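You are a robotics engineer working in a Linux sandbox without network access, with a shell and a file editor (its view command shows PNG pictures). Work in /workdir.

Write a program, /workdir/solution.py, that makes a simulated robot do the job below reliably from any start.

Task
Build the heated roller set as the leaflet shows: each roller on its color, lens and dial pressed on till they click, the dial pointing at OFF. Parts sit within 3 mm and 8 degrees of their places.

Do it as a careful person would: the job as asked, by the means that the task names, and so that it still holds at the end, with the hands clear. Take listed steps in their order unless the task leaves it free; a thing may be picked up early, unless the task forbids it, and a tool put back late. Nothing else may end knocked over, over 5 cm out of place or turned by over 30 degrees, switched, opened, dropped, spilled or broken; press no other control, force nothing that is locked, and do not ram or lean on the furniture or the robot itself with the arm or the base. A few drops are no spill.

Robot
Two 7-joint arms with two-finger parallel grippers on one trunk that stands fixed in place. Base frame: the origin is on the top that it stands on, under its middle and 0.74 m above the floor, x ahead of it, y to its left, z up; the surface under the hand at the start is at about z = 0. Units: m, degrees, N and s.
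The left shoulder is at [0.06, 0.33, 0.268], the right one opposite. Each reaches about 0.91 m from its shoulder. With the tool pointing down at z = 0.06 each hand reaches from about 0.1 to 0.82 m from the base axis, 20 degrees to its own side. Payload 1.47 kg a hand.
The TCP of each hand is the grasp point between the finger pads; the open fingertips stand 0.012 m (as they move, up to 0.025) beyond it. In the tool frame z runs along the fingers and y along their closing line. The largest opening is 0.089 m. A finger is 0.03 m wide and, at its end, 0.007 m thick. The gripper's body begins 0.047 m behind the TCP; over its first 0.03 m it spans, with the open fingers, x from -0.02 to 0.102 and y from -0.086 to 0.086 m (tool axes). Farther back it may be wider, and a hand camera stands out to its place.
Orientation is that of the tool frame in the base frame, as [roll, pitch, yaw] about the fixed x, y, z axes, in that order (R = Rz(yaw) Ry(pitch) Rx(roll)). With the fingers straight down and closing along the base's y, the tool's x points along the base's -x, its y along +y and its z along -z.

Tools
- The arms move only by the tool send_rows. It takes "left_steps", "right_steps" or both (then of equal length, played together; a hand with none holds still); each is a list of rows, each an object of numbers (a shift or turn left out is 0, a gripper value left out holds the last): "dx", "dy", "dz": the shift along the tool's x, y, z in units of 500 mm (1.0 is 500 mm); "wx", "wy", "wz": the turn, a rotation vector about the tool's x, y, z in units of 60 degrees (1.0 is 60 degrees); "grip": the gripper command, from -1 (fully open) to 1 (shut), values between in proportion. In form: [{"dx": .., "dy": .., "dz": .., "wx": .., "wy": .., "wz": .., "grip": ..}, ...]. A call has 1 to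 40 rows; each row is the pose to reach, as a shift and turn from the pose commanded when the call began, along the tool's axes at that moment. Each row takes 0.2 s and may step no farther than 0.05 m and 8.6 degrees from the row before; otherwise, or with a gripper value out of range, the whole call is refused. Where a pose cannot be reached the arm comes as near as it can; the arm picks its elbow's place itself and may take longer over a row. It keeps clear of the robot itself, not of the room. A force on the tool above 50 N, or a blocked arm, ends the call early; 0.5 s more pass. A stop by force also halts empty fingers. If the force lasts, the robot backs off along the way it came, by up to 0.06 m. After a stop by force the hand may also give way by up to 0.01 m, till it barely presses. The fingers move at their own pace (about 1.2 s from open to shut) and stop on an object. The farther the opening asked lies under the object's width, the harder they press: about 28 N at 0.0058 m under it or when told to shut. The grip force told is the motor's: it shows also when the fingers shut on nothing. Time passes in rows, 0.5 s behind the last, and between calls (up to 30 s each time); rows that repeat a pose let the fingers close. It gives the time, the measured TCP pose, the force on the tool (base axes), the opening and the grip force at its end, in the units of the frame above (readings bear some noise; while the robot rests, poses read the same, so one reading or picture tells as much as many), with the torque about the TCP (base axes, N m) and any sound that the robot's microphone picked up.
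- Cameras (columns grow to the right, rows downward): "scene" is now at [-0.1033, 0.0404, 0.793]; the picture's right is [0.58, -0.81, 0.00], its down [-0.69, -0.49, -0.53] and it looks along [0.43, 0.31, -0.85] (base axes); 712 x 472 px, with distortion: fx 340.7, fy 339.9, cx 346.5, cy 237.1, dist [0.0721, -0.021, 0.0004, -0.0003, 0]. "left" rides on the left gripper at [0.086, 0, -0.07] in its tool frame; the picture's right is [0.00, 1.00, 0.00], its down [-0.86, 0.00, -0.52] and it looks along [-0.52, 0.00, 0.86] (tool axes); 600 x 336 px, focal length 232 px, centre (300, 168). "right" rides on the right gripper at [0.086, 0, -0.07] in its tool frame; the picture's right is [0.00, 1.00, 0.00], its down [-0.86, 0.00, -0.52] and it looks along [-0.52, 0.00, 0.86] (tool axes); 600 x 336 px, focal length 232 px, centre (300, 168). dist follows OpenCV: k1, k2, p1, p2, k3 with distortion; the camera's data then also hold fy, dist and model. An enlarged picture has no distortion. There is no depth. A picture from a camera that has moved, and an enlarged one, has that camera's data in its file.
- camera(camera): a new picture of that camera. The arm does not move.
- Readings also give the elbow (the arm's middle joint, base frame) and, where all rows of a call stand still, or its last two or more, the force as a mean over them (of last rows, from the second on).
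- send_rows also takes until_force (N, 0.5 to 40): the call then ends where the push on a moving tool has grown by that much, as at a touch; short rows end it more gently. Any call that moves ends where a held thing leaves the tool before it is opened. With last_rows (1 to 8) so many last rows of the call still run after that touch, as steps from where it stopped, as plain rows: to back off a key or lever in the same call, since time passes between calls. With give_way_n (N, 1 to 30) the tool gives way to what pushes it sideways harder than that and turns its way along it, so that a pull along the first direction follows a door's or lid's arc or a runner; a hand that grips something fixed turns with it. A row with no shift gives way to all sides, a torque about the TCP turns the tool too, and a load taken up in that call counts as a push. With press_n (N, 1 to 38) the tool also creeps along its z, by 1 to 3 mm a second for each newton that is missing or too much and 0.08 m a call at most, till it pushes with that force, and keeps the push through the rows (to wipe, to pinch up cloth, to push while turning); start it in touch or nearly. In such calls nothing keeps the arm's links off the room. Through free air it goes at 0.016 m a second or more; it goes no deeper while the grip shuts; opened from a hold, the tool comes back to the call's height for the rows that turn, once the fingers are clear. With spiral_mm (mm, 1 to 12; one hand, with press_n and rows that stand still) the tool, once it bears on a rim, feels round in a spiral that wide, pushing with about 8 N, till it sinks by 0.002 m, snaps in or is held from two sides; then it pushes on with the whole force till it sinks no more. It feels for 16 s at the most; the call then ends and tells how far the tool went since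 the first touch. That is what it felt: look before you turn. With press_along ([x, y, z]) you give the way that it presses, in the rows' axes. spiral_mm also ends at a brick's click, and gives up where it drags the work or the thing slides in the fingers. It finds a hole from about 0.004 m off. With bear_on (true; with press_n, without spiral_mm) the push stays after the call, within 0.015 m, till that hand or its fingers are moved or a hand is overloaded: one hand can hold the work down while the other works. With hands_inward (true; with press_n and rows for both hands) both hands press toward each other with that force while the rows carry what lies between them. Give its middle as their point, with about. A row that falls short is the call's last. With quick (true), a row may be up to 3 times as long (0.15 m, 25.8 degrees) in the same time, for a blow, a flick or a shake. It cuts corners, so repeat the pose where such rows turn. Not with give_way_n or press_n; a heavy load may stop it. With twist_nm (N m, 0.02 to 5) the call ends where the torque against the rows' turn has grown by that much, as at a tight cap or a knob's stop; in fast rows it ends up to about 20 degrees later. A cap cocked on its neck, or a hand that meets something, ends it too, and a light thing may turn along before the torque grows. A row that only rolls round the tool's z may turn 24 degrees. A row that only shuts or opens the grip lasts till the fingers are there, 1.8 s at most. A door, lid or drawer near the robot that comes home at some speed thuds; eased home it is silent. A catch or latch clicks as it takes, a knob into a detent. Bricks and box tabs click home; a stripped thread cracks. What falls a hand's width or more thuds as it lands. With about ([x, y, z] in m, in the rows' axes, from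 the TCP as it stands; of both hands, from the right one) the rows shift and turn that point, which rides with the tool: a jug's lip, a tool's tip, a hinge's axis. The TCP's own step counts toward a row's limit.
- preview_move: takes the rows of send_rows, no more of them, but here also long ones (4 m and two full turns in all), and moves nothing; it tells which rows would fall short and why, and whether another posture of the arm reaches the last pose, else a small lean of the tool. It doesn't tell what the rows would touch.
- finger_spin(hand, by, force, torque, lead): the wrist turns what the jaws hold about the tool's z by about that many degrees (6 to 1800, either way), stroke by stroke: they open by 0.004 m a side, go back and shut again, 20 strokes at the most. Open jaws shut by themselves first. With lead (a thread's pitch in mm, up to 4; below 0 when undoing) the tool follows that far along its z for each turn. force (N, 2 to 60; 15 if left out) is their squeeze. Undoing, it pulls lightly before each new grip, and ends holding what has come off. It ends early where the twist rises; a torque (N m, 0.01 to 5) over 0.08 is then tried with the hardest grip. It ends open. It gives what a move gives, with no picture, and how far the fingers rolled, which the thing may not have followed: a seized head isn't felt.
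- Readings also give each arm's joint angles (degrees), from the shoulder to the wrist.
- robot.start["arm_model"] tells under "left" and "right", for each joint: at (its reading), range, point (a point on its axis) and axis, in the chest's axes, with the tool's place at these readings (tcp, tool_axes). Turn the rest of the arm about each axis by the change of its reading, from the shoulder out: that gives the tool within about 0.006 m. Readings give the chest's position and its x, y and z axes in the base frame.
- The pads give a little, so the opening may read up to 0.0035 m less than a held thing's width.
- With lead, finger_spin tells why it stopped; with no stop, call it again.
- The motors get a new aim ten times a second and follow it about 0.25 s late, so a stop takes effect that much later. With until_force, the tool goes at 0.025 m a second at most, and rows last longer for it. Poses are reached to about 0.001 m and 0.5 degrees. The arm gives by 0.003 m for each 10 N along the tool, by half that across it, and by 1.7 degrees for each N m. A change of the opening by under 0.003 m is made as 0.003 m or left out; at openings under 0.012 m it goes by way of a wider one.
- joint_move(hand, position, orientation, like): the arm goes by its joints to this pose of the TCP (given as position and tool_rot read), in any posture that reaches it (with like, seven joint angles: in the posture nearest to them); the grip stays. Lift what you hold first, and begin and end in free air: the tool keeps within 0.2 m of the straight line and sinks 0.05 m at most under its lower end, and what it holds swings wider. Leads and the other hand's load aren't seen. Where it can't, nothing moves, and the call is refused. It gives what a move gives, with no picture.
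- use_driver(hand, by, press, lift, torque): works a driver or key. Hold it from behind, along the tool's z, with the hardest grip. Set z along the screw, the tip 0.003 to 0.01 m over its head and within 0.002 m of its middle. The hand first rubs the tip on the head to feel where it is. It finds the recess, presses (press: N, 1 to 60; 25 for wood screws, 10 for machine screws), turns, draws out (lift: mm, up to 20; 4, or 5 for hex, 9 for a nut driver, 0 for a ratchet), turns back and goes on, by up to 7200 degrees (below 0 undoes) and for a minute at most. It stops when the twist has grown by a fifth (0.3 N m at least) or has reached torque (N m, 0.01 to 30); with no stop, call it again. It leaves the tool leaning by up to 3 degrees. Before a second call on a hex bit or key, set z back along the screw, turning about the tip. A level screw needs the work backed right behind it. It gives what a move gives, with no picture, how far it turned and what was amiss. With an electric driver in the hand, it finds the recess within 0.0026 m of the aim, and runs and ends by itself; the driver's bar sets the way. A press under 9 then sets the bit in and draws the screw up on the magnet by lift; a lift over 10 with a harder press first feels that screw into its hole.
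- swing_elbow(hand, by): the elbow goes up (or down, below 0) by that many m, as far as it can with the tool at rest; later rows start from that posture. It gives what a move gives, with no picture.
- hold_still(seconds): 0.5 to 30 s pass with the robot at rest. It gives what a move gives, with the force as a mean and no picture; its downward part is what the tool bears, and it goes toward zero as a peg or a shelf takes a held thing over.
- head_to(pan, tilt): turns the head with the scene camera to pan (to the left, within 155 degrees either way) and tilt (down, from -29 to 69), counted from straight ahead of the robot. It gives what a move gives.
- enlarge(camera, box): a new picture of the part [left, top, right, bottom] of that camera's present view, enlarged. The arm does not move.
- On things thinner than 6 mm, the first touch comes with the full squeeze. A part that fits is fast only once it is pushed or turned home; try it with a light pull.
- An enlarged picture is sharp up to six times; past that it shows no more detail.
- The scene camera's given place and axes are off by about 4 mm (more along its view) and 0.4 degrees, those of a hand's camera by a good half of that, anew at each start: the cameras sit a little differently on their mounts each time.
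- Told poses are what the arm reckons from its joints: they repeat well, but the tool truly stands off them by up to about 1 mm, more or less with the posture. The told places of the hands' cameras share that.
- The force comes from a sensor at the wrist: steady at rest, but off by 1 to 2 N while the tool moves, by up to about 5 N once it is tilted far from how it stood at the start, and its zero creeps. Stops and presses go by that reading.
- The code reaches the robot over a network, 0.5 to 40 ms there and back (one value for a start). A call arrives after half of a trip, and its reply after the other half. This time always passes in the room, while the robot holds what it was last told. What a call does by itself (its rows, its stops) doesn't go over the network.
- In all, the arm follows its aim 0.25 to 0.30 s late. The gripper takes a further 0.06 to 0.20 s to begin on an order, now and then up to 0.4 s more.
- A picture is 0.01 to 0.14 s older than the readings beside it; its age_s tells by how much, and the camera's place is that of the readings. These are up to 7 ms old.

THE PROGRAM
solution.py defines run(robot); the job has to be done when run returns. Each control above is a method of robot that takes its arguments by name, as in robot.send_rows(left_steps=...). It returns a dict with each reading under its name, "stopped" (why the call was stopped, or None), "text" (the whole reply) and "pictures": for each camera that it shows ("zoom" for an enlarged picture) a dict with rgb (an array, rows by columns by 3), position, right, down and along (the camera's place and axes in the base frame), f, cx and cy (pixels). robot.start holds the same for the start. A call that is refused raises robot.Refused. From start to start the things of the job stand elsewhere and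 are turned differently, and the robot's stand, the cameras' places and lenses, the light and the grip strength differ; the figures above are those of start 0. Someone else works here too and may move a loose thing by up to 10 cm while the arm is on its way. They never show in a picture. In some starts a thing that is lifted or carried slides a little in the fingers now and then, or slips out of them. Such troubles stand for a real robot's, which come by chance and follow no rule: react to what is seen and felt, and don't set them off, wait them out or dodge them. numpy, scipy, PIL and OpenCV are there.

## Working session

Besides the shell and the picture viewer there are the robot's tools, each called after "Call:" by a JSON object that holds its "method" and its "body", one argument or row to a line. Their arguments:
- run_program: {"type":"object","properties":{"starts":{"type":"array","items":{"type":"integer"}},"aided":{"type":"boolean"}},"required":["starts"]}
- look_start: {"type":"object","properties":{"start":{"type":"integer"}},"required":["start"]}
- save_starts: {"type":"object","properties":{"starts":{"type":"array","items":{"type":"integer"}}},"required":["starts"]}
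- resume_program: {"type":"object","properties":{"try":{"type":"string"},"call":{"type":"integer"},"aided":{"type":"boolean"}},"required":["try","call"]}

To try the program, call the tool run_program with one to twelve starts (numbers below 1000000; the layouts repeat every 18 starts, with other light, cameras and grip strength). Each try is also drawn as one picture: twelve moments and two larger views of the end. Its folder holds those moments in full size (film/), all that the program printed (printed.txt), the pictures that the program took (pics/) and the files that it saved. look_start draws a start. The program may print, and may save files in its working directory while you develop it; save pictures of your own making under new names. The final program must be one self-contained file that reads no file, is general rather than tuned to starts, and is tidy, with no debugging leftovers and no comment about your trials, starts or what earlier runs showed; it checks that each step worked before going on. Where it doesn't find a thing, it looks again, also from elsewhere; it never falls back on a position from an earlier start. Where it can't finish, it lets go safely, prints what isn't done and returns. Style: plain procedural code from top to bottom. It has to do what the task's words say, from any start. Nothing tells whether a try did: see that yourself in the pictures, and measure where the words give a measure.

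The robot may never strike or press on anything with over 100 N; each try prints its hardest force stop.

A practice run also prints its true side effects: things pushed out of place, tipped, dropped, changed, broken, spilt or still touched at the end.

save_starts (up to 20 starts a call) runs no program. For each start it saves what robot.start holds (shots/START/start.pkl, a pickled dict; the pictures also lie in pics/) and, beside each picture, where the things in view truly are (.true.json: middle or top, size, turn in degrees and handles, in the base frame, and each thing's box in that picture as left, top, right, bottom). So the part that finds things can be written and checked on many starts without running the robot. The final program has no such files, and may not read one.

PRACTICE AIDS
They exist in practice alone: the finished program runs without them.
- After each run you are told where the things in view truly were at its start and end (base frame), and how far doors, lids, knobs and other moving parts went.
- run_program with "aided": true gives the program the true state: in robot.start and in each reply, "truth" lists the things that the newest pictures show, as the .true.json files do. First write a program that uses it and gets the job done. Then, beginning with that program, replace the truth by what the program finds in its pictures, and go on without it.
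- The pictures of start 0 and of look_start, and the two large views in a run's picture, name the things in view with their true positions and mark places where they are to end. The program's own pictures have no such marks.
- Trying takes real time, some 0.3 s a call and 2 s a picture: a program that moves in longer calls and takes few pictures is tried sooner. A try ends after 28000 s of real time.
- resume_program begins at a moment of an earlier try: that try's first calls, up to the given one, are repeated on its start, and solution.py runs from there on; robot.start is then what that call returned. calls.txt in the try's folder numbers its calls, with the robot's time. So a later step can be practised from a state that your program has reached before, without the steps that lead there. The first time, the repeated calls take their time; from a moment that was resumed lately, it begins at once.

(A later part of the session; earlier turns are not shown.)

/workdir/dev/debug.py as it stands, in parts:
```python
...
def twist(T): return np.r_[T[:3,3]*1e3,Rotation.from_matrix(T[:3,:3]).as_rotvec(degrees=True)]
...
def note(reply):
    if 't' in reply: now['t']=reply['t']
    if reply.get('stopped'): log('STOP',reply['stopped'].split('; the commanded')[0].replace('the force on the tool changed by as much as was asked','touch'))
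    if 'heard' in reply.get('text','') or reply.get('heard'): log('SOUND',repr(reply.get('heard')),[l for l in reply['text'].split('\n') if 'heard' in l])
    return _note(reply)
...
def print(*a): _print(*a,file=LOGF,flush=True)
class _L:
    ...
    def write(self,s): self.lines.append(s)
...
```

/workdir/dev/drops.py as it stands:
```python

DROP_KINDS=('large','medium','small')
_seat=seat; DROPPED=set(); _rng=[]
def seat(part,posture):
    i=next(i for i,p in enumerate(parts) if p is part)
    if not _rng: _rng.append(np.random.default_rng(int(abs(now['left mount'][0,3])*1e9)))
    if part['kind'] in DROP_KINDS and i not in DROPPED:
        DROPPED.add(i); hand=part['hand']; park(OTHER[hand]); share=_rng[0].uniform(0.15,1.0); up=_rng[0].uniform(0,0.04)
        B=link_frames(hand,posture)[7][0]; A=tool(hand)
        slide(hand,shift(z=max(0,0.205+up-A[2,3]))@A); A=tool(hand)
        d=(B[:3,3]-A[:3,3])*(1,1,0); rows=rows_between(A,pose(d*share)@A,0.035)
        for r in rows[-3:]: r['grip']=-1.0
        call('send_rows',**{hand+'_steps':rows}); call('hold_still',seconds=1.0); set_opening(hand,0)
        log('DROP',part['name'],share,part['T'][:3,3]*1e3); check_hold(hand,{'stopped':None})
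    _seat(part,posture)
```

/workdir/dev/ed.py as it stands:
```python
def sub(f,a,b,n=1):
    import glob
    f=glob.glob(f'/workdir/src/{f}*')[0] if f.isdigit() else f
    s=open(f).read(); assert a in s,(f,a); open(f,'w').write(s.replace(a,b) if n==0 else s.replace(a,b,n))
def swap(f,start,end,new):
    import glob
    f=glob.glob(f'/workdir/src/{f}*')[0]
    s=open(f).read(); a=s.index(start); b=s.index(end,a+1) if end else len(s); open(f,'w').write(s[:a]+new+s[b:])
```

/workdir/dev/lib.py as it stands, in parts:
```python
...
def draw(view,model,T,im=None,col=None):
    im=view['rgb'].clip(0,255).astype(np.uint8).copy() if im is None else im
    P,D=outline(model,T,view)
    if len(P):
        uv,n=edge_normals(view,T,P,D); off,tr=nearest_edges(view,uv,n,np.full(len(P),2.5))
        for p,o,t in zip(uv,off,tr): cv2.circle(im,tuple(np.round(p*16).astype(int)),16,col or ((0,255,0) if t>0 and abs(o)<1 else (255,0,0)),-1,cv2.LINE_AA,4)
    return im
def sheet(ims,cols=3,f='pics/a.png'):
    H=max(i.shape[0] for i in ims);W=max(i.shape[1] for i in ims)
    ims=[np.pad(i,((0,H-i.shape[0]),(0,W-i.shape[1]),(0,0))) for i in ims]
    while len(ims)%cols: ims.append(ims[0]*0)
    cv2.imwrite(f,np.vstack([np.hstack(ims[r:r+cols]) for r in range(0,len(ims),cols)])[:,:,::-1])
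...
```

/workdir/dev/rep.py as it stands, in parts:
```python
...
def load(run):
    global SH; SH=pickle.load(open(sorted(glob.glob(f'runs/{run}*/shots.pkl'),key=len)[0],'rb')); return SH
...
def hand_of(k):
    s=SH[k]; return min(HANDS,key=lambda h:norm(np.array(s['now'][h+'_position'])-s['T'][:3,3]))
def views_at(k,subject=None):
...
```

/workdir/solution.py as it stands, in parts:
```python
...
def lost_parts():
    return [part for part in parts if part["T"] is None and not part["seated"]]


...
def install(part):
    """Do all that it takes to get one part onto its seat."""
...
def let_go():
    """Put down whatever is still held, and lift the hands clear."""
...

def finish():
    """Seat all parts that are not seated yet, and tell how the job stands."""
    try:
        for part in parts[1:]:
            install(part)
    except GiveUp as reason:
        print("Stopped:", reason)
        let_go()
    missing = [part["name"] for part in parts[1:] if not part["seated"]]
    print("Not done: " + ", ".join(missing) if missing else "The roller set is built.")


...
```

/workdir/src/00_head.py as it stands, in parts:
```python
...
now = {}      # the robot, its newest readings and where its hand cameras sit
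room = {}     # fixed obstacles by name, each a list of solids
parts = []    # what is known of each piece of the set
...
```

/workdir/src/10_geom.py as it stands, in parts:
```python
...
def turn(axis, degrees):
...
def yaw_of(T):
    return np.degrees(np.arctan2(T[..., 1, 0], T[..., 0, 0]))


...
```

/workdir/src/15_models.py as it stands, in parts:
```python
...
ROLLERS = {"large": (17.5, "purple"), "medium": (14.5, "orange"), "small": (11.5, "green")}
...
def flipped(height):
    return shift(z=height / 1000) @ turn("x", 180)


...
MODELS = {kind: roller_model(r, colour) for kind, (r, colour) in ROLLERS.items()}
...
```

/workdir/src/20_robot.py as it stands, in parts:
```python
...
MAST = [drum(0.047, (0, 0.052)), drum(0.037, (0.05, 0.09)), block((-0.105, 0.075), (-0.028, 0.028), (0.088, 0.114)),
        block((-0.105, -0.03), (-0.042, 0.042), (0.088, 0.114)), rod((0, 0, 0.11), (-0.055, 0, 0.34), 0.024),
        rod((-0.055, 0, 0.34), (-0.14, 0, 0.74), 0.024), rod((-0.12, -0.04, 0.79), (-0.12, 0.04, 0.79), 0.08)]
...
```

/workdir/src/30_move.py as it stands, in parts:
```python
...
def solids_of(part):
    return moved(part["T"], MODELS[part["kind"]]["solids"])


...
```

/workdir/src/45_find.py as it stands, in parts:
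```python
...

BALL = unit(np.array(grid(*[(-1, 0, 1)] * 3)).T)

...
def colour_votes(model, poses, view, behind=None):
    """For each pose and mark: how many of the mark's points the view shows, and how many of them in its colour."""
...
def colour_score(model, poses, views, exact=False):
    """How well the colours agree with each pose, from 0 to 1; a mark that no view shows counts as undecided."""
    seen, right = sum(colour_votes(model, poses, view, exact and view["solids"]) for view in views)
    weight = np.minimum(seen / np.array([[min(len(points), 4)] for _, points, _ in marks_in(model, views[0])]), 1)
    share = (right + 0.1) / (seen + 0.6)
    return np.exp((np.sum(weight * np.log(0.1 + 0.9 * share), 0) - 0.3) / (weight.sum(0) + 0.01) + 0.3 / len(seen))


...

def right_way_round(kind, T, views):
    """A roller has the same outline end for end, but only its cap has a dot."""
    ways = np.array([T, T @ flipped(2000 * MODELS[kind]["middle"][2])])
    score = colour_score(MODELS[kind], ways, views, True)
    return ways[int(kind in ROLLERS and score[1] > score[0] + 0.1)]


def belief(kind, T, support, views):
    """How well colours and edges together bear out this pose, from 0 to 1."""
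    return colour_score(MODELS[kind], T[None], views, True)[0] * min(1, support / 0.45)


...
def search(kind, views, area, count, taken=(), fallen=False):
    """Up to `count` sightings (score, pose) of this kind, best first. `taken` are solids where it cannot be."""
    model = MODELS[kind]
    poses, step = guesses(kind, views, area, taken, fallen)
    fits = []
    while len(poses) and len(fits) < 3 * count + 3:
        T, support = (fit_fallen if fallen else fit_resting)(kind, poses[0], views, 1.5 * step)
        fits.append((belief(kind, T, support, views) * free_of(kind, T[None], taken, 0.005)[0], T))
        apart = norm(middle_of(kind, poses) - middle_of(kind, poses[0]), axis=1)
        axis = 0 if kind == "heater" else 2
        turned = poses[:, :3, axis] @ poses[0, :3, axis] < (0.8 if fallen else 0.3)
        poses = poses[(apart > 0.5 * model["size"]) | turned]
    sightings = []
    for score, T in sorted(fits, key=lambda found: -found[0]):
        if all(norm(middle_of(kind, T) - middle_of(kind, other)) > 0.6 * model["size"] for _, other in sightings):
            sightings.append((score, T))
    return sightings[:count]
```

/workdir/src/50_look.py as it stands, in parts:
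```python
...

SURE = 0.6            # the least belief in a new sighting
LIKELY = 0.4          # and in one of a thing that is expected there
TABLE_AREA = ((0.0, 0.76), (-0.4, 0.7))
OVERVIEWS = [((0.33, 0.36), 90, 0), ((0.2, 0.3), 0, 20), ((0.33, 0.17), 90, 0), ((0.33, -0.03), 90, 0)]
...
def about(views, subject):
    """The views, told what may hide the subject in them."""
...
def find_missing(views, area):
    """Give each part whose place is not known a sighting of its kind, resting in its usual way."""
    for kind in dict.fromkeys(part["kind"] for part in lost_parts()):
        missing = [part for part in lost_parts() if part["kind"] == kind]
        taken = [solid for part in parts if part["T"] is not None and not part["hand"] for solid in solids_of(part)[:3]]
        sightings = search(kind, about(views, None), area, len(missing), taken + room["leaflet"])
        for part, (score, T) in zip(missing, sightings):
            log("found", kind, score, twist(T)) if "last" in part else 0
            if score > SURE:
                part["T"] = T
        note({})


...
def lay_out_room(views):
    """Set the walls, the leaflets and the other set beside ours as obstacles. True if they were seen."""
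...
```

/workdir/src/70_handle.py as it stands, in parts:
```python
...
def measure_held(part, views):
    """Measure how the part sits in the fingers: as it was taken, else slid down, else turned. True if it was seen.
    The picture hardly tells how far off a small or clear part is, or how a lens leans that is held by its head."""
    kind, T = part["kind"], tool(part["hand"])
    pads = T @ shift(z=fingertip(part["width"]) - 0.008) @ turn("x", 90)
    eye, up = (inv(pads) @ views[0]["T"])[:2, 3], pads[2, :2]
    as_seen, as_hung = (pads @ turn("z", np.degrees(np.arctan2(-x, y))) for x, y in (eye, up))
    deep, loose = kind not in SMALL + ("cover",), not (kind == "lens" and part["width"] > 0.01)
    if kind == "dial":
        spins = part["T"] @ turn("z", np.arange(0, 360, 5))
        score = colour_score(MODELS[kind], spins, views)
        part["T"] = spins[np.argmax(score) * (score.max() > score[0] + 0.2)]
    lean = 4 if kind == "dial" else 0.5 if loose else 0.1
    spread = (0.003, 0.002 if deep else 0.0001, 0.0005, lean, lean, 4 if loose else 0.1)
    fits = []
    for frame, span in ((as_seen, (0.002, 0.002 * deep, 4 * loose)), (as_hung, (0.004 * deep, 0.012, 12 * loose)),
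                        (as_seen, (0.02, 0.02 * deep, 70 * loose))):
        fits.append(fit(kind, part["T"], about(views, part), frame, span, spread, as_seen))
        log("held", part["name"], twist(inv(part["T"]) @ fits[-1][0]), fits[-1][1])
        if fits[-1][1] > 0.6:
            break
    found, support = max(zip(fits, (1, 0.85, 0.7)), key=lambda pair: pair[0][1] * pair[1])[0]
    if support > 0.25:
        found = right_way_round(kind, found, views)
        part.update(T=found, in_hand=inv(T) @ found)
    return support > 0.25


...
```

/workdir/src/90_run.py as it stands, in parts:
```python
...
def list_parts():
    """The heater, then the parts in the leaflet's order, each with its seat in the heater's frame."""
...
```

```bash
cd /workdir && export OMP_NUM_THREADS=1 OPENBLAS_NUM_THREADS=1 && ls runs/*/shots.pkl | tr '\n' ' '; cat > dev/t41.py <<'E'
# survey regression and false flips on recorded runs
exec(open('dev/rep.py').read())
def log(*a): pass
for run in sys.argv[1:]:
    load(run); s=int(run.split('start')[1])
    ks=[k for k in range(len(SH)) if SH[k]['shot']['f']<240 and ('unknown' in SH[k]['room'] or 'uncertain' in SH[k]['room']) and SH[k]['now'].get('t',0)<60 and not any('last' in p for p in SH[k]['parts'])]
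    if not ks: continue
    V=[v for k in ks for v in views_at(k)]; t=time.process_time()
    parts[:]=list_parts(); ok=lay_out_room(V); find_missing(V,TABLE_AREA); tr=truth(s); errs=[]
    for p in parts:
        if p['T'] is None: errs.append(p['kind']+' LOST'); continue
        e=min([norm(np.array(x['centre'][:2])-p['T'][:2,3]) for x in tr if x['kind']==p['kind']] or [0])
        if e>0.005: errs.append(f"{p['kind']} {e*1e3:.0f}")
    flips=0;n=0
    for k in range(len(SH)):
        if SH[k]['shot']['f']<240 and k not in ks:
            h=[i for i,p in enumerate(SH[k]['parts']) if p['hand']==hand_of(k) and p['kind'] in ROLLERS]
            if h:
                v=views_at(k,h[0]); p=parts[h[0]]; T=p['T']; n+=1
                if right_way_round(p['kind'],T,v)[:3,2]@T[:3,2]<0: flips+=1; errs.append(f'flip{k}')
    print(run,len(ks),ok,errs,n,flips,round(time.process_time()-t),flush=True)
E
R=$(ls -d runs/029_* runs/030_* runs/033_* | xargs -n1 basename); echo $R; (python dev/t41.py $(echo $R | cut -d' ' -f1-7) > /tmp/a.txt 2>&1 &) ; python dev/t41.py $(echo $R | cut -d' ' -f8-); sleep 20; cat /tmp/a.txt
```

```text
runs/015_start2/shots.pkl runs/016_start2/shots.pkl runs/020_start2/shots.pkl runs/021_start2/shots.pkl runs/022_start2/shots.pkl runs/023_start2/shots.pkl runs/025_start2/shots.pkl runs/025_start3/shots.pkl runs/027_start3/shots.pkl runs/028_start3/shots.pkl runs/029_start0/shots.pkl runs/029_start1/shots.pkl runs/029_start12/shots.pkl runs/029_start2/shots.pkl runs/030_start0/shots.pkl runs/030_start10/shots.pkl runs/030_start4/shots.pkl runs/030_start5/shots.pkl runs/030_start6/shots.pkl runs/030_start7/shots.pkl runs/030_start8/shots.pkl runs/030_start9/shots.pkl runs/031_start4/shots.pkl runs/032_start4/shots.pkl runs/033_start11/shots.pkl runs/033_start13/shots.pkl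 029_start0 029_start1 029_start12 029_start2 030_start0 030_start10 030_start4 030_start5 030_start6 030_start7 030_start8 030_start9 033_start11 033_start13
030_start5 4 True ['lens 8'] 20 0 24
030_start6 5 True ['dial LOST', 'lens 10', 'flip45'] 20 1 29
030_start7 4 True ['lens 10'] 20 0 22
030_start8 4 True ['lens 10'] 20 0 24
030_start9 4 True ['lens 8', 'flip84'] 22 1 23
033_start11 4 True ['lens 9', 'flip71', 'flip103', 'flip107', 'flip108', 'flip110', 'flip111', 'flip113', 'flip114', 'flip116', 'flip117', 'flip120'] 17 11 20
033_start13 4 True ['lens 9', 'flip68', 'flip70', 'flip74', 'flip75', 'flip77', 'flip78', 'flip80', 'flip81', 'flip83', 'flip84', 'flip87'] 11 11 21
029_start0 4 True ['lens 10'] 2 0 22
029_start1 4 True ['lens 10'] 20 0 23
029_start12 4 True ['lens 9', 'flip35'] 6 1 24
029_start2 4 True ['lens 10'] 20 0 22
030_start0 5 True ['lens 9'] 20 0 30
030_start10 4 True ['lens 10'] 20 0 22
030_start4 5 True ['lens 10'] 20 0 26
```

```bash
cd /workdir && export OMP_NUM_THREADS=1 OPENBLAS_NUM_THREADS=1 && cat > /tmp/t.py <<'E'
exec(open('dev/rep.py').read())
ims=[]
for run,k in (('030_start6',45),('030_start9',84),('029_start12',35)):
    load(run); i=[i for i,p in enumerate(SH[k]['parts']) if p['hand']][0]; v=views_at(k,i); p=parts[i]; T0=p['T']
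    measure_held(p,v); print(run,p['T'][:3,2]@T0[:3,2]); ims.append(draw(v[0],MODELS[p['kind']],p['T']))
    print(sum(colour_votes(MODELS[p['kind']],T0[None],w,w['solids']) for w in v)[...,0].tolist())
load('030_start6'); ks=[6,7,8,9,10]
V=[v for k in ks for v in views_at(k)]; print([p['T'] is None for p in parts], SH[11]['parts'][12]['T'], [t for t in truth(6) if t['kind']=='dial'])
parts[:]=list_parts(); ok=lay_out_room(V); find_missing(V,TABLE_AREA)
taken = [solid for part in parts if part["T"] is not None and not part["hand"] for solid in solids_of(part)[:3]]
for tk in (taken+room['leaflet'],taken,[]): print([(s,twist(T)) for s,T in search('dial',about(V,None),TABLE_AREA,1,tk)])
ims+=[SH[k]['shot']['rgb'] for k in (8,9,10)]
sheet(ims,3)
E
python /tmp/t.py
```

```text
    held medium roller [-0.764  0.03  -1.281  0.096  2.467 -0.001] 0.6529209621993127
030_start6 0.9990721308181664
[[26.0, 6.0, 4.0, 0.0], [26.0, 3.0, 1.0, 0.0]]
    held small roller [ 1.153 -0.046 -0.128 -0.053 -1.073  0.017] 0.7451923076923077
030_start9 -0.9998243113196151
[[34.0, 4.0, 3.0, 0.0], [33.0, 0.0, 3.0, 0.0]]
    held large roller [-1.472 -0.218 -1.493 -0.09   2.84   0.006] 0.31690140845070425
    held large roller [-1.033 -0.089 -7.518 -0.056 -0.151 -0.002] 0.5639097744360902
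    held large roller [-0.518 -0.158 -8.047 -0.063 -1.882 -0.001] 0.5407407407407407
029_start12 0.9999960680733436
[[12.0, 6.0, 4.0, 0.0], [12.0, 5.0, 0.0, 0.0]]
[False, False, False, False, False, False, False, False, False, False, False, False, True, False, False, False] None [{'name': 'heat dial', 'centre': [0.251, 0.076, 0.009], 'size': [0.028, 0.028, 0.017], 'yaw': -104.0, 'tilt': 0, 'foot_top_z': [0.0, 0.017], 'box': [406, 277, 418, 291], 'kind': 'dial'}]
[(np.float64(0.727643046390661), array([251.065,  76.39 ,  -0.108,  -0.005,  -0.003, -86.707]))]
[(np.float64(0.304708283565649), array([ 47.622,  11.875,   0.069,   0.001,  -0.001, 106.822]))]
[(np.float64(0.304708283565649), array([ 47.622,  11.875,   0.069,   0.001,  -0.001, 106.822]))]
```

View /workdir/pics/a.png

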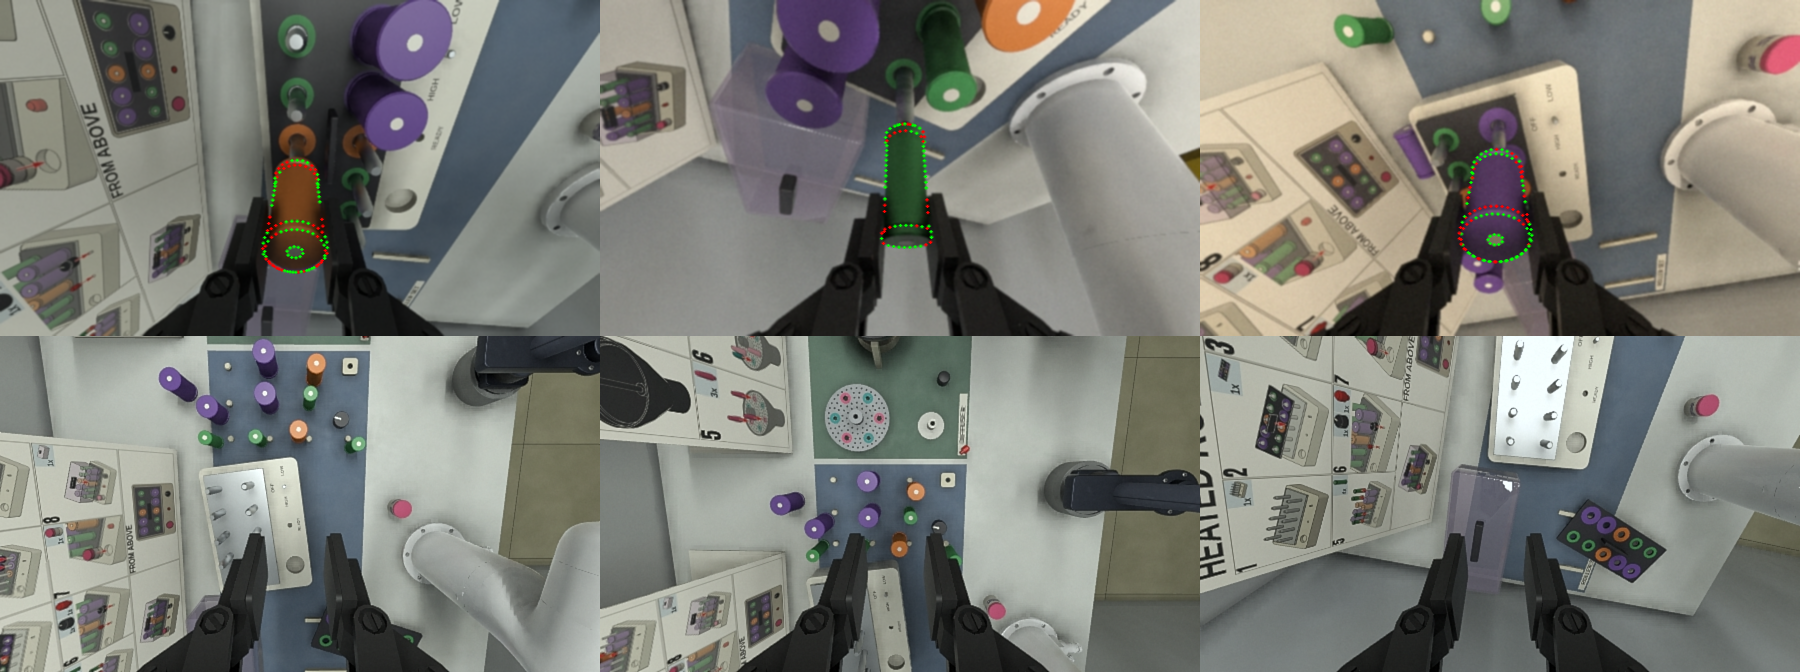

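```bash
cd /workdir && export OMP_NUM_THREADS=1 OPENBLAS_NUM_THREADS=1 && python - <<'E'
exec(open('dev/ed.py').read())
swap('45','def right_way_round','def belief','''def right_way_round(kind, T, views):
    """A roller has the same outline end for end, but only its cap has a dot."""
    if kind not in ROLLERS:
        return T
    ends = {"marks": MODELS[kind]["marks"][2:]}
    seen, right = sum(colour_votes(ends, T[None], view, view["solids"]) for view in views).sum((1, 2))
    return T @ flipped(62) if seen - right > right + 2 else T


''')
sub('70','''        found = right_way_round(kind, found, views)
''','''        found = right_way_round(kind, found, views) if support > 0.5 else found
''')
sub('45','''    while len(poses) and len(fits) < 3 * count + 3:
''','''    while len(poses) and len(fits) < 3 * count + (3 if any(score > SURE for score, _ in fits) else 9):
''')
sub('50','''SURE = 0.6            # the least belief in a new sighting
LIKELY = 0.4          # and in one of a thing that is expected there
''','')
sub('45','''BALL = unit''','''SURE = 0.6            # the least belief in a new sighting
LIKELY = 0.4          # and in one of a thing that is expected there
BALL = unit''')
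sub('50','taken + room["leaflet"])\n        for part','taken + room["leaflet"] + MAST)\n        for part')
E
cat > /tmp/t.py <<'E'
exec(open('dev/rep.py').read())
def log(*a): pass
for run in sys.argv[1:]:
    load(run); n=0; out=[]; low=[]
    for k in range(len(SH)):
        if SH[k]['shot']['f']<240:
            h=[i for i,p in enumerate(SH[k]['parts']) if p['hand']==hand_of(k) and p['kind'] in ROLLERS]
            if h:
                v=views_at(k,h[0]); p=parts[h[0]]; T=p['T']; n+=1; measure_held(p,v)
                if p['T'][:3,2]@T[:3,2]<0: out.append(k)
    print(run,n,out,flush=True)
E
(python /tmp/t.py 029_start1 029_start12 029_start2 030_start0 030_start10 030_start4 033_start13 > /tmp/a.txt 2>&1 &) ; python /tmp/t.py 030_start5 030_start6 030_start7 030_start8 030_start9 033_start11; python dev/t41.py 030_start6; cat /tmp/a.txt
```

```text
030_start5 20 []
030_start6 20 []
030_start7 20 []
030_start8 20 []
030_start9 22 []
033_start11 17 [107, 108, 110, 111, 113, 114, 116, 117, 120]
030_start6 5 True ['lens 10'] 20 0 29
029_start1 20 []
029_start12 6 []
029_start2 20 []
030_start0 20 []
030_start10 20 []
030_start4 20 []
033_start13 11 [74, 77, 80, 83, 87]
```

```bash
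cd /workdir && python - <<'E'
s=open('dev/drops.py').read()
s=s.replace("DROP_KINDS=('large','medium','small')","DROPS=(3,7,9,12,13,14,15)").replace("part['kind'] in DROP_KINDS and","i in DROPS and")
s+='''
def finish():
    for part in parts[1:]:
        try: install(part)
        except GiveUp as reason:
            print('Stopped:',reason); let_go()
            if part['kind']=='deck': break
            for p in lost_parts()+[part]: p.update(seated=True,name='SKIPPED '+p['name'])
            note({})
    print([p['name'] for p in parts[1:] if not p['seated'] or 'SKIP' in p['name']])
'''
open('dev/drops.py','w').write(s)
E
cat src/*.py dev/debug.py dev/drops.py > solution.py && python -c "import solution"
```

```text
(no output)
```

Call:
{"method": "run_program", "body": {
  "starts": [14,16]
}}

```text
start 14: the program ran to its end; ended at 1520 s after 1082 calls; force stops 0; side effects: rs lid is still touched; picture: runs/034_start14/film.png
truly, at the start (base frame, m): roller heater middle [0.349, 0.132, 0.05], turned -94.0 degrees; roller deck middle [0.259, 0.383, 0.02], turned 84.0 degrees; large roller middle [0.381, -0.165, 0.031], turned -90.0 degrees; large roller middle [0.542, -0.167, 0.031], turned 112.0 degrees; medium roller middle [0.309, -0.165, 0.031], turned -90.0 degrees; small roller middle [0.453, -0.041, 0.031], turned -90.0 degrees; small roller middle [0.309, -0.103, 0.031], turned -90.0 degrees; small roller middle [0.381, -0.041, 0.031], turned -90.0 degrees; small roller middle [0.083, -0.051, 0.031], turned 56.0 degrees; medium roller middle [0.196, 0.018, 0.031], turned -40.0 degrees; large roller middle [0.511, -0.01, 0.031], turned -79.0 degrees; large roller middle [0.477, -0.131, 0.031], turned -85.0 degrees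; pin tub middle [0.146, 0.15, 0.018], turned -49.0 degrees; roller cover middle [0.417, 0.383, 0.05], turned -90.0 degrees; heat dial middle [0.171, -0.069, 0.009], turned 100.0 degrees; lamp lens middle [0.187, -0.193, 0.007], turned 86.0 degrees
truly, at the end (base frame, m): roller heater middle [0.362, 0.089, 0.05], turned -102.0 degrees; roller deck middle [0.387, 0.083, 0.061], turned 78.0 degrees; large roller middle [0.343, 0.011, 0.083], turned -42.0 degrees; large roller middle [0.423, 0.116, 0.083], turned -103.0 degrees; medium roller middle [0.36, 0.089, 0.083], turned -88.0 degrees; small roller middle [0.406, 0.038, 0.083], turned -133.0 degrees; small roller middle [0.377, 0.167, 0.083], turned 9.0 degrees; small roller middle [0.397, -0.001, 0.083], turned 107.0 degrees; small roller middle [0.369, 0.129, 0.083], turned -169.0 degrees; medium roller middle [0.414, 0.078, 0.083], turned -52.0 degrees; large roller middle [0.432, 0.156, 0.083], turned -81.0 degrees; large roller middle [0.351, 0.05, 0.083], turned -67.0 degrees; pin tub middle [0.322, 0.175, 0.05], turned 3.0 degrees; roller cover middle [0.316, 0.421, 0.123], turned 53.0 degrees; heat dial middle [0.29, 0.033, 0.051], turned -118.0 degrees; lamp lens middle [0.305, 0.102, 0.045], turned -163.0 degrees
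    [143] DROP large roller 0.7411 [441.01  81.92 143.39]
the large roller is no longer between the fingers
things round the large roller are not as they were
    [519] DROP medium roller 0.9158 [343.6  107.58 180.52]
the medium roller is no longer between the fingers
    [778] DROP small roller 0.8382 [394.84  34.3  149.79]
the small roller is no longer between the fingers
    [1075] DROP dial 0.4295 [219.33  -9.63 212.82]
the dial is no longer between the fingers
the dial has turned in the fingers
the dial is not seen on its seat
    [1189] DROP lens 0.3694 [295.53  -2.57 266.23]
the lens is no longer between the fingers
    [1289] DROP pin tub 0.3429 [147.92 149.62 161.33]
the pin tub is no longer between the fingers
    [1350] DROP cover 0.8541 [380.51 168.44  97.86]
the cover is no longer between the fingers
the heater is not where it was
no place was found to set the cover down
no place was found to set the cover down
no place was found to set the cover down
no place was found to set the cover down
no place was found to set the cover down
no place was found to set the cover down
Stopped: the cover could not be seated
no place was found to set the cover down
['SKIPPED cover']
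    [1520] cpu 346.2074 pictures 298
real 2489

start 16: the program ran to its end; ended at 1614 s after 1136 calls; force stops 0; side effects: none; picture: runs/034_start16/film.png
truly, at the start (base frame, m): roller heater middle [0.358, 0.286, 0.05], turned -91.0 degrees; roller deck middle [0.219, 0.532, 0.017], turned 151.0 degrees; large roller middle [0.331, -0.005, 0.031], turned 100.0 degrees; large roller middle [0.408, -0.015, 0.031], turned -99.0 degrees; medium roller middle [0.267, -0.028, 0.031], turned -82.0 degrees; small roller middle [0.492, 0.218, 0.031], turned 17.0 degrees; small roller middle [0.203, 0.121, 0.031], turned -178.0 degrees; small roller middle [0.394, 0.119, 0.031], turned 61.0 degrees; small roller middle [0.08, 0.185, 0.031], turned -70.0 degrees; medium roller middle [0.302, 0.089, 0.031], turned 147.0 degrees; large roller middle [0.434, 0.069, 0.031], turned -88.0 degrees; large roller middle [0.381, 0.047, 0.031], turned -90.0 degrees; roller cover middle [0.417, 0.533, 0.05], turned -90.0 degrees; heat dial middle [0.135, 0.145, 0.009], turned -61.0 degrees; lamp lens middle [0.219, -0.15, 0.007], turned -156.0 degrees; roller set leaflet middle [0.635, 0.199, 0.133], turned -88.0 degrees
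truly, at the end (base frame, m): roller heater middle [0.358, 0.285, 0.05], turned -91.0 degrees; roller deck middle [0.383, 0.285, 0.061], turned 89.0 degrees; large roller middle [0.354, 0.246, 0.083], turned 141.0 degrees; large roller middle [0.354, 0.205, 0.083], turned -100.0 degrees; medium roller middle [0.355, 0.286, 0.083], turned -110.0 degrees; small roller middle [0.395, 0.038, 0.012], turned 138.0 degrees; small roller middle [0.355, 0.325, 0.083], turned -135.0 degrees; small roller middle [0.411, 0.245, 0.083], turned 45.0 degrees; small roller middle [0.357, 0.366, 0.083], turned -42.0 degrees; medium roller middle [0.412, 0.285, 0.083], turned 176.0 degrees; large roller middle [0.412, 0.364, 0.083], turned -15.0 degrees; large roller middle [0.412, 0.325, 0.083], turned -130.0 degrees; pin tub middle [0.301, 0.361, 0.05], turned 65.0 degrees; roller cover middle [0.384, 0.284, 0.092], turned -91.0 degrees; heat dial middle [0.298, 0.216, 0.051], turned -90.0 degrees; lamp lens middle [0.299, 0.286, 0.045], turned 29.0 degrees
the deck is no longer between the fingers
    [267] DROP large roller 0.9766 [412.85 319.33 159.78]
the large roller is no longer between the fingers
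    [531] DROP medium roller 0.8976 [346.66 254.77 176.23]
the medium roller is no longer between the fingers
    [724] DROP small roller 0.5198 [450.21 211.69 160.21]
the small roller is no longer between the fingers
the fingers were stopped on their way to the small roller
the small roller is no longer between the fingers
the fingers were stopped on their way to the small roller
the fingers were stopped on their way to the small roller
Stopped: the small roller could not be seated
    [1302] DROP dial 0.4744 [135.59 145.08 195.36]
the dial is no longer between the fingers
    [1412] DROP lens 0.8028 [292.92 233.92 264.72]
the lens is no longer between the fingers
    [1514] DROP pin tub 0.9688 [292.93 359.63 175.8 ]
the pin tub is no longer between the fingers
    [1572] DROP cover 0.2252 [409.53 477.44 104.26]
the cover is no longer between the fingers
['SKIPPED small roller']
    [1614] cpu 382.4976 pictures 324
real 2607
```

```bash
cd /workdir; awk '/DROP dial/{f=1} f' runs/034_start14/log.txt | grep -v -E "STOP stopped in row .*touch" | cut -c1-150 | head -130
```

```text
    [1075] DROP dial 0.4295 [219.33  -9.63 212.82]
the dial is no longer between the fingers
    [1080] found dial 0.8916 [ 98.7  -74.81   0.     0.     0.    -2.2 ]
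    [1083] found dial 0.7662 [ 98.12 -74.99   0.06  -0.01   0.01  -7.25]
    [1083] plan dial left 0 215 [-10.  21.  95. 138. -29.  48.   9.] [   0.     -0.     26.27  127.28 -127.28   -0.  ]
    [1092] sight dial [ 1.12 -0.1  -0.54 -0.03 -0.01  1.81] 0.8276 0.9487
    [1094] sight dial [-0.59 -0.24 -0.42 -0.02  0.   -0.04] 0.734 0.4975
    [1098] closed 0.0279 0.028 [-0.4, -0.1, 0.2]
    [1108] held dial [ 0.04  0.26  0.26 -0.15 -0.32  0.1 ] 0.732
    [1108] heater [ 0.31  0.49  0.07 -0.01 -0.    0.12] 0.5658
the dial has turned in the fingers
    [1110] held dial [-0.04 -0.04  0.01 -0.31  0.12  0.  ] 0.715
    [1110] heater [-0.41  0.25  0.09  0.02 -0.02  0.13] 0.552
    [1113] held dial [-0.02  0.09  0.03  0.31  0.05  0.05] 0.6856
    [1113] heater [-0.2  -0.28 -0.05  0.11 -0.15 -0.01] 0.5101
    [1120] lowered 0.0012 [-0.1, -0.1, 0.7] [0.0, -0.06, 0.0]
    [1128] touched 0.0029
    [1130] press 16 {'give_way_n': 2} 0.0844 False [-1.3, 1.5, 16.2] [0.08, 0.03, 0.0]
    [1132] SOUND 'snap' ['heard: snap']
    [1132] press 24 {'give_way_n': 2} 0.0837 True [-1.6, -0.4, 24.1] [0.03, 0.09, 0.01]
    [1134] press 3 {'give_way_n': 2} 0.0837 True [-0.1, 0.2, 3.6] [0.02, -0.11, 0.0]
    [1138] heater [ 0.2   0.34  0.38  0.06 -0.04 -0.21] 0.6752
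    [1138] check dial [  0.28   0.23  -0.36  -0.12  -0.01 -15.48] 0.8254 0.9487
the dial is not seen on its seat
    [1142] check dial [ 0.33  0.92 -0.   -0.01 -0.   -3.14] 0.5 0.8916
    [1145] found lens 0.8524 [ 188.89 -182.67    6.94   72.8    66.94  -72.81]
    [1145] plan lens left 100 151 [ 81.  17.  -6. 115.   2.  48. -21.] [-17.97   0.    -9.7  127.28  -0.   127.28]
    [1153] sight lens [ 0.38  0.11 -0.28 -0.53  0.01 -0.  ] 0.8288 0.9661
    [1156] sight lens [-0.14 -0.1   0.14  0.57 -0.01  0.  ] 0.6422 0.9264
    [1160] closed 0.0081 0.008 [-1.5, 0.2, 3.7]
    [1163] held lens [-0.28 -0.02  0.43 -0.01 -3.28 -0.  ] 0.7843
    [1163] meeting 163.5984 [ 58. -18.  -1. 135.   3.  47.  -9.] [ -3. -24. -11. 150.  58.  93. -45.]
    [1166] held lens [-0.    0.02 -0.05 -0.06  0.14  0.  ] 0.8039
    [1170] offered [-0.51  0.49  0.78  0.05  2.34 -0.  ] 0.7761
    [1172] offered [ 0.09 -0.23  0.63 -0.03  0.04  0.03] 0.7869
    [1176] closed 0.0141 0.014 [-0.1, -0.4, 0.2]
    [1186] SOUND 'thud' ['heard: thud']
    [1189] DROP lens 0.3694 [295.53  -2.57 266.23]
the lens is no longer between the fingers
    [1192] found lens 0.6533 [169.88 -77.37   7.    26.87  87.06 -26.87]
    [1196] found lens 0.8616 [170.26 -80.53   6.91  24.33  87.59 -24.34]
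    [1196] plan lens left 100 246 [-13.  17.  89. 136. -24.  46.  63.] [-17.97   0.    -9.7  127.28  -0.   127.28]
    [1208] sight lens [ 0.46  0.47  0.33 -0.07  0.01  0.  ] 0.7706 0.954
    [1211] sight lens [ 0.3  -0.28 -0.36 -1.02 -0.   -0.  ] 0.7593 0.9264
    [1215] closed 0.0081 0.008 [-0.4, 0.0, -0.1]
    [1218] held lens [-0.18  0.27  0.79 -0.14 -4.13  0.02] 0.6667
    [1218] meeting 121.3731 [  8. -43.  65. 147. -26.  30.  51.] [ 11. -24.  -5. 131.  40.  90. -39.]
    [1225] held lens [-0.08  0.02  0.01 -0.13 -0.39  0.01] 0.7059
    [1228] offered [-0.53  0.11  0.65  0.34  0.69  0.12] 0.7619
    [1230] offered [ 0.16  0.19  0.96 -0.16  2.16 -0.  ] 0.803
    [1234] closed 0.0141 0.014 [-0.2, -0.2, 0.2]
    [1246] held lens [ 0.04  0.12 -0.14 -0.    0.   -0.  ] 0.5
    [1246] held lens [-0.21 -0.31 -0.61 -0.    0.   -0.  ] 0.4688
    [1246] held lens [ 0.04  0.12 -0.14 -0.    0.   -0.  ] 0.5
    [1246] heater [ 0.69  0.37  0.14 -0.04  0.04 -0.26] 0.5556
    [1249] held lens [ 0.07  0.05 -0.08 -0.    0.   -0.  ] 0.4127
    [1249] held lens [ 0.07  0.05 -0.08 -0.    0.   -0.  ] 0.4127
    [1249] held lens [ 0.07  0.05 -0.08 -0.    0.   -0.  ] 0.4127
    [1249] heater [ 1.15 -0.06  0.41  0.11 -0.04 -0.13] 0.6275
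    [1254] lowered 0.0029 [-0.2, 2.6, -0.1] [0.12, -0.02, -0.01]
    [1262] touched 0.0037
    [1264] SOUND 'snap' ['heard: snap']
    [1264] press 16 {'give_way_n': 2} 0.0801 True [-1.6, -2.7, 15.9] [0.01, 0.03, -0.01]
    [1266] press 3 {'give_way_n': 2} 0.0805 True [0.9, 1.4, 2.7] [0.08, -0.06, -0.02]
    [1270] heater [-1.04  0.17  0.35  0.04  0.06  0.09] 0.6964
    [1270] check lens [ 0.28  0.12 -0.03  0.    0.01 -0.16] 0.6308 0.8568
    [1270] plan pin tub right 0 161 [ 56.  11.  24. 121.  -6.  49. -81.] [  0.     0.    42.49 180.     0.     0.  ]
    [1274] sight pin tub [ 0.13 -0.78 -0.04  0.    0.01  0.04] 0.5745 0.8871
    [1276] sight pin tub [ 0.28  0.41 -0.15  0.01  0.02  0.06] 0.623 0.9328
    [1280] closed 0.0324 0.033 [-0.1, -0.3, 0.8]
    [1286] SOUND 'thud' ['heard: thud']
    [1289] DROP pin tub 0.3429 [147.92 149.62 161.33]
the pin tub is no longer between the fingers
    [1294] found tub 0.7786 [141.79 118.28   0.01   0.     0.     0.02]
    [1294] plan pin tub right 0 108 [137.   9. -59. 128.  10.  48.  -3.] [  0.     0.    42.49 180.     0.     0.  ]
    [1297] joint_move off [104.1   -9.72 -31.73 131.17   9.72  52.57 -25.63] [100.   -9.3 -27.7 131.1  10.6  52.6 -26.1]
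    [1299] joint_move off [137.26   8.86 -58.61 128.1   10.24  47.72  -3.  ] [132.1   7.8 -53.3 128.    8.4  47.7  -1.8]
    [1300] sight pin tub [ 0.6  -0.66 -0.07  0.   -0.   -0.11] 0.617 0.8871
    [1302] sight pin tub [ 0.28 -0.68 -0.16  0.01  0.    0.03] 0.7869 0.9328
    [1306] closed 0.0327 0.033 [-0.1, -0.2, 0.7]
    [1312] held pin tub [ 0.37 -0.09  0.4  -0.04 -0.42  0.  ] 0.6567
    [1312] heater [ 0.22 -0.49 -0.1   0.01  0.03  0.14] 0.5367
    [1314] held pin tub [0.38 0.07 0.5  0.03 0.17 0.01] 0.7258
    [1314] heater [-0.39  0.61 -0.01 -0.02  0.11  0.06] 0.7572
    [1322] lowered 0.0002 [-0.2, -0.2, 0.6] [0.02, -0.04, -0.03]
    [1326] heater [-2.64 -0.56  0.03 -0.01 -0.01 -0.13] 0.3306
    [1326] check pin tub [ 2.8   0.85 -0.06  0.   -0.    0.02] 0.5319 0.8871
    [1326] plan cover left 0 147 [ -8. -19.  -0. 141.  -0.  58.  81.] [ -0.    -0.   107.96   0.   180.     0.  ]
    [1335] sight cover [-0.85  0.25  0.06 -0.    0.03  0.59] 0.74 0.7585
    [1337] sight cover [-0.33 -0.07 -0.56  0.09 -0.02  0.05] 0.6759 0.9312
    [1341] closed 0.0141 0.0136 [-0.9, -0.9, 0.7]
    [1350] DROP cover 0.8541 [380.51 168.44  97.86]
the cover is no longer between the fingers
    [1352] found cover 0.0 [390.17 320.21  -0.05  -0.    -0.    82.49]
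    [1356] found cover 0.2013 [463.66 383.55   0.02  -0.     0.01  80.62]
    [1356] fallen cover 0.0 [389.92 320.5   48.19] [-0.    0.01  1.  ]
    [1361] found cover 0.2678 [459.98 372.53   0.06  -0.01   0.01  82.05]
    [1361] fallen cover 0.0 [389.12 321.26  45.64] [-0.   -0.02  1.  ]
    [1369] found cover 0.1902 [460.12 372.45   0.05   0.01   0.01  81.82]
    [1369] fallen cover 0.1819 [443.78 455.83 137.05] [-0.06 -0.61  0.79]
    [1385] found cover 0.1707 [451.32 339.59  -0.04  -0.05  -0.04  82.44]
    [1385] fallen cover 0.1692 [420.1  476.88  76.76] [-0.03 -0.32  0.95]
    [1406] found cover 0.0797 [ 599.41 -137.17   -0.     -0.     -0.01  175.09]
    [1406] fallen cover 0.3958 [386.69 336.06 121.48] [-0.09 -0.39  0.92]
    [1424] found cover 0.0 [340.83 257.19  -0.03  -0.    -0.    70.18]
    [1424] fallen cover 0.0728 [ 44.45 108.17 136.06] [-0.45 -0.2   0.87]
    [1429] found cover 0.9459 [390.44 319.23  -0.01  -0.02  -0.01  83.26]
    [1429] plan cover left 0 58 [  7. -26.  -4. 147.  -2.  59. -93.] [ -0.    -0.   107.96   0.   180.     0.  ]
    [1434] sight cover [-0.05  0.13 -0.04 -0.   -0.   -1.01] 0.76 0.9372
    [1436] sight cover [ 0.17  0.18 -0.32 -0.01  0.02 -0.07] 0.4583 0.9312
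    [1440] closed 0.0141 0.0136 [-0.6, -0.6, 0.5]
    [1445] joint_move off [ 31.76 -19.9    0.39 134.9    0.02  64.59 -63.  ] [ 32.1 -18.7   1.3 131.2  -3.   69.  -60.1]
    [1449] held cover [-6.17  0.01  1.5   0.04  4.66  0.05] 0.2042
    [1449] held cover [ 1.73  0.05 11.76 -0.01 -0.77  0.01] 0.226
    [1449] held cover [101.44  -0.41  65.54  -0.44 -71.7    0.14] 0.5064
    [1449] heater [-5.12  4.68 -0.04 -0.    0.    0.36] 0.0964
the heater is not where it was
    [1456] found heater 0.285 [400.72 114.34   0.02   0.     0.   167.41]
    [1462] found heater 0.1541 [154.39 359.95  -0.03  -0.01  -0.   -88.21]
    [1468] found heater 0.4178 [363.21  90.15   0.05   0.01  -0.02  77.51]
    [1468] found heater 0.5589 [ 363.27   90.16    0.14    0.02    0.01 -102.44]
    [1468] found heater 0.4214 [363.22  90.17   0.04   0.01  -0.01  77.5 ]
    [1487] found heater 0.5983 [ 363.34   89.99    0.22    0.01    0.   -102.46]
    [1496] found heater 0.7038 [ 363.34   89.82    0.26    0.01    0.02 -102.44]
    [1496] held cover [-1.45  0.01  1.22 -0.05 -0.4   0.04] 0.7258
no place was found to set the cover down
    [1496] held cover [ 0.1  -0.03  0.03 -0.03 -0.07  0.03] 0.7039
no place was found to set the cover down
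    [1496] held cover [ 0.04 -0.03  0.02 -0.03 -0.04  0.01] 0.6987
no place was found to set the cover down
```

View /workdir/runs/034_start14/film.png

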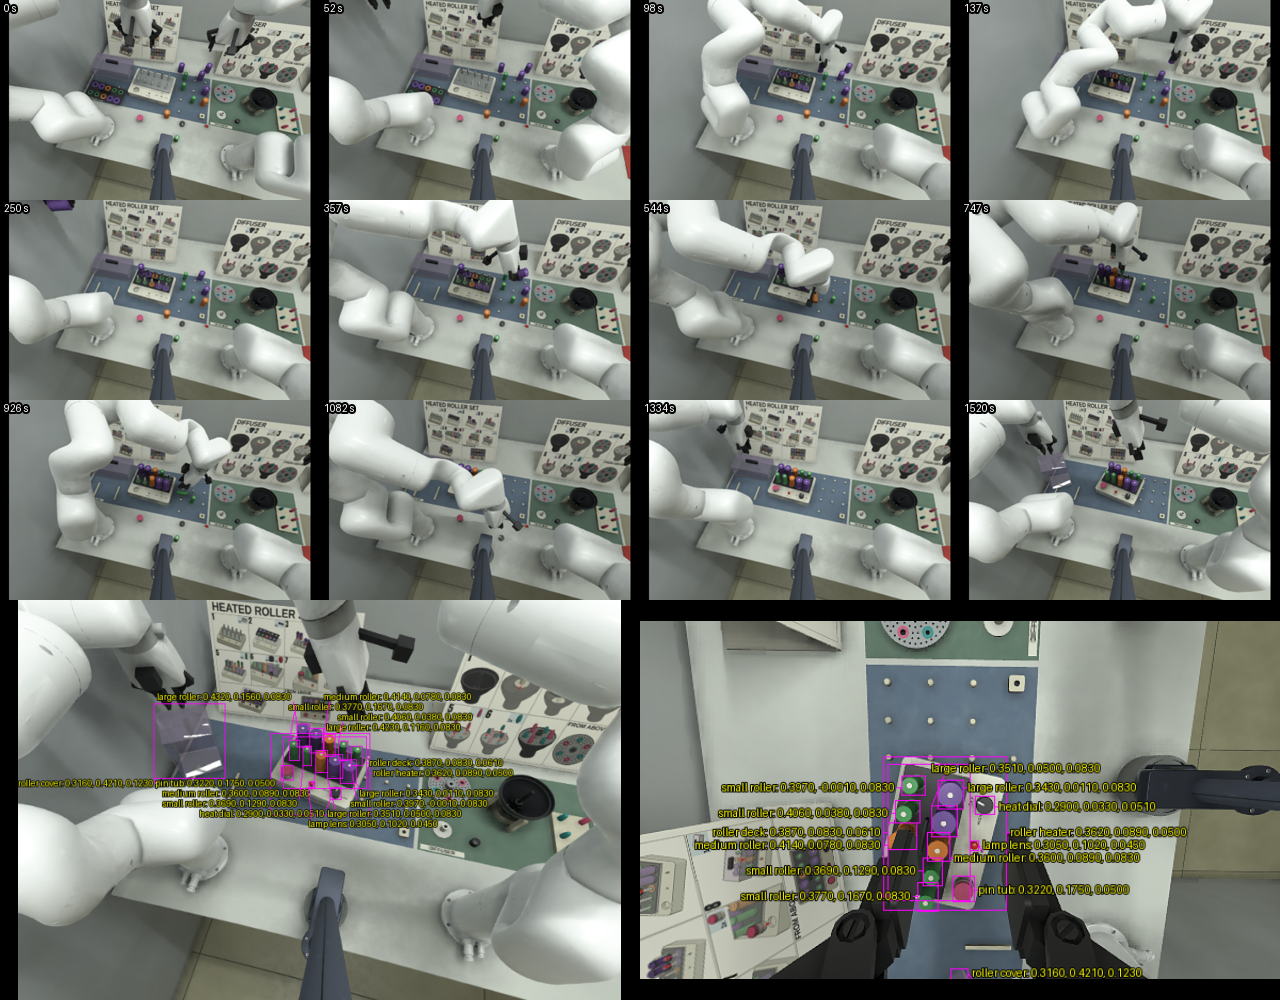

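```bash
cd /workdir && export OMP_NUM_THREADS=1 OPENBLAS_NUM_THREADS=1 && cat > /tmp/t.py <<'E'
exec(open('dev/rep.py').read())
load('034_start14')
ks=[k for k,s in enumerate(SH) if 1082<s['now'].get('t',0)<1140 and s['shot']['f']<240]; print(ks)
ims=[]
for k in ks[1:]:
    v=views_at(k,12); T=parts[12]['T']; print(k,now['t'],yaw_of(T)-yaw_of(parts[0]['T']), colour_score(MODELS['dial'],T@turn('z',np.arange(-30,31,5)),v).round(2))
    ims.append(draw(v[-1],MODELS['dial'],T))
sheet(ims,3)
E
python /tmp/t.py
```

```text
[215, 217, 219, 221, 223, 225, 227]
217 1091.7 87.29148635246216 [0.76 0.76 0.76 0.86 0.95 0.95 0.95 0.68 0.68 0.56 0.56 0.56 0.56]
219 1094.2 89.09748197933092 [0.48 0.48 0.49 0.5  0.5  0.5  0.49 0.5  0.5  0.49 0.49 0.49 0.5 ]
221 1107.6 -0.04678305181299436 [0.54 0.48 0.53 0.53 0.46 0.43 0.33 0.48 0.53 0.54 0.48 0.53 0.52]
223 1110.2 0.039062593889795494 [0.53 0.55 0.55 0.55 0.43 0.45 0.48 0.53 0.53 0.53 0.55 0.55 0.55]
225 1113.0 -0.08653709423414568 [0.48 0.33 0.33 0.33 0.33 0.33 0.33 0.39 0.46 0.48 0.33 0.33 0.33]
227 1137.6 -0.13926388341199925 [0.81 0.91 0.95 0.95 0.95 0.82 0.76 0.56 0.55 0.56 0.56 0.56 0.56]
```

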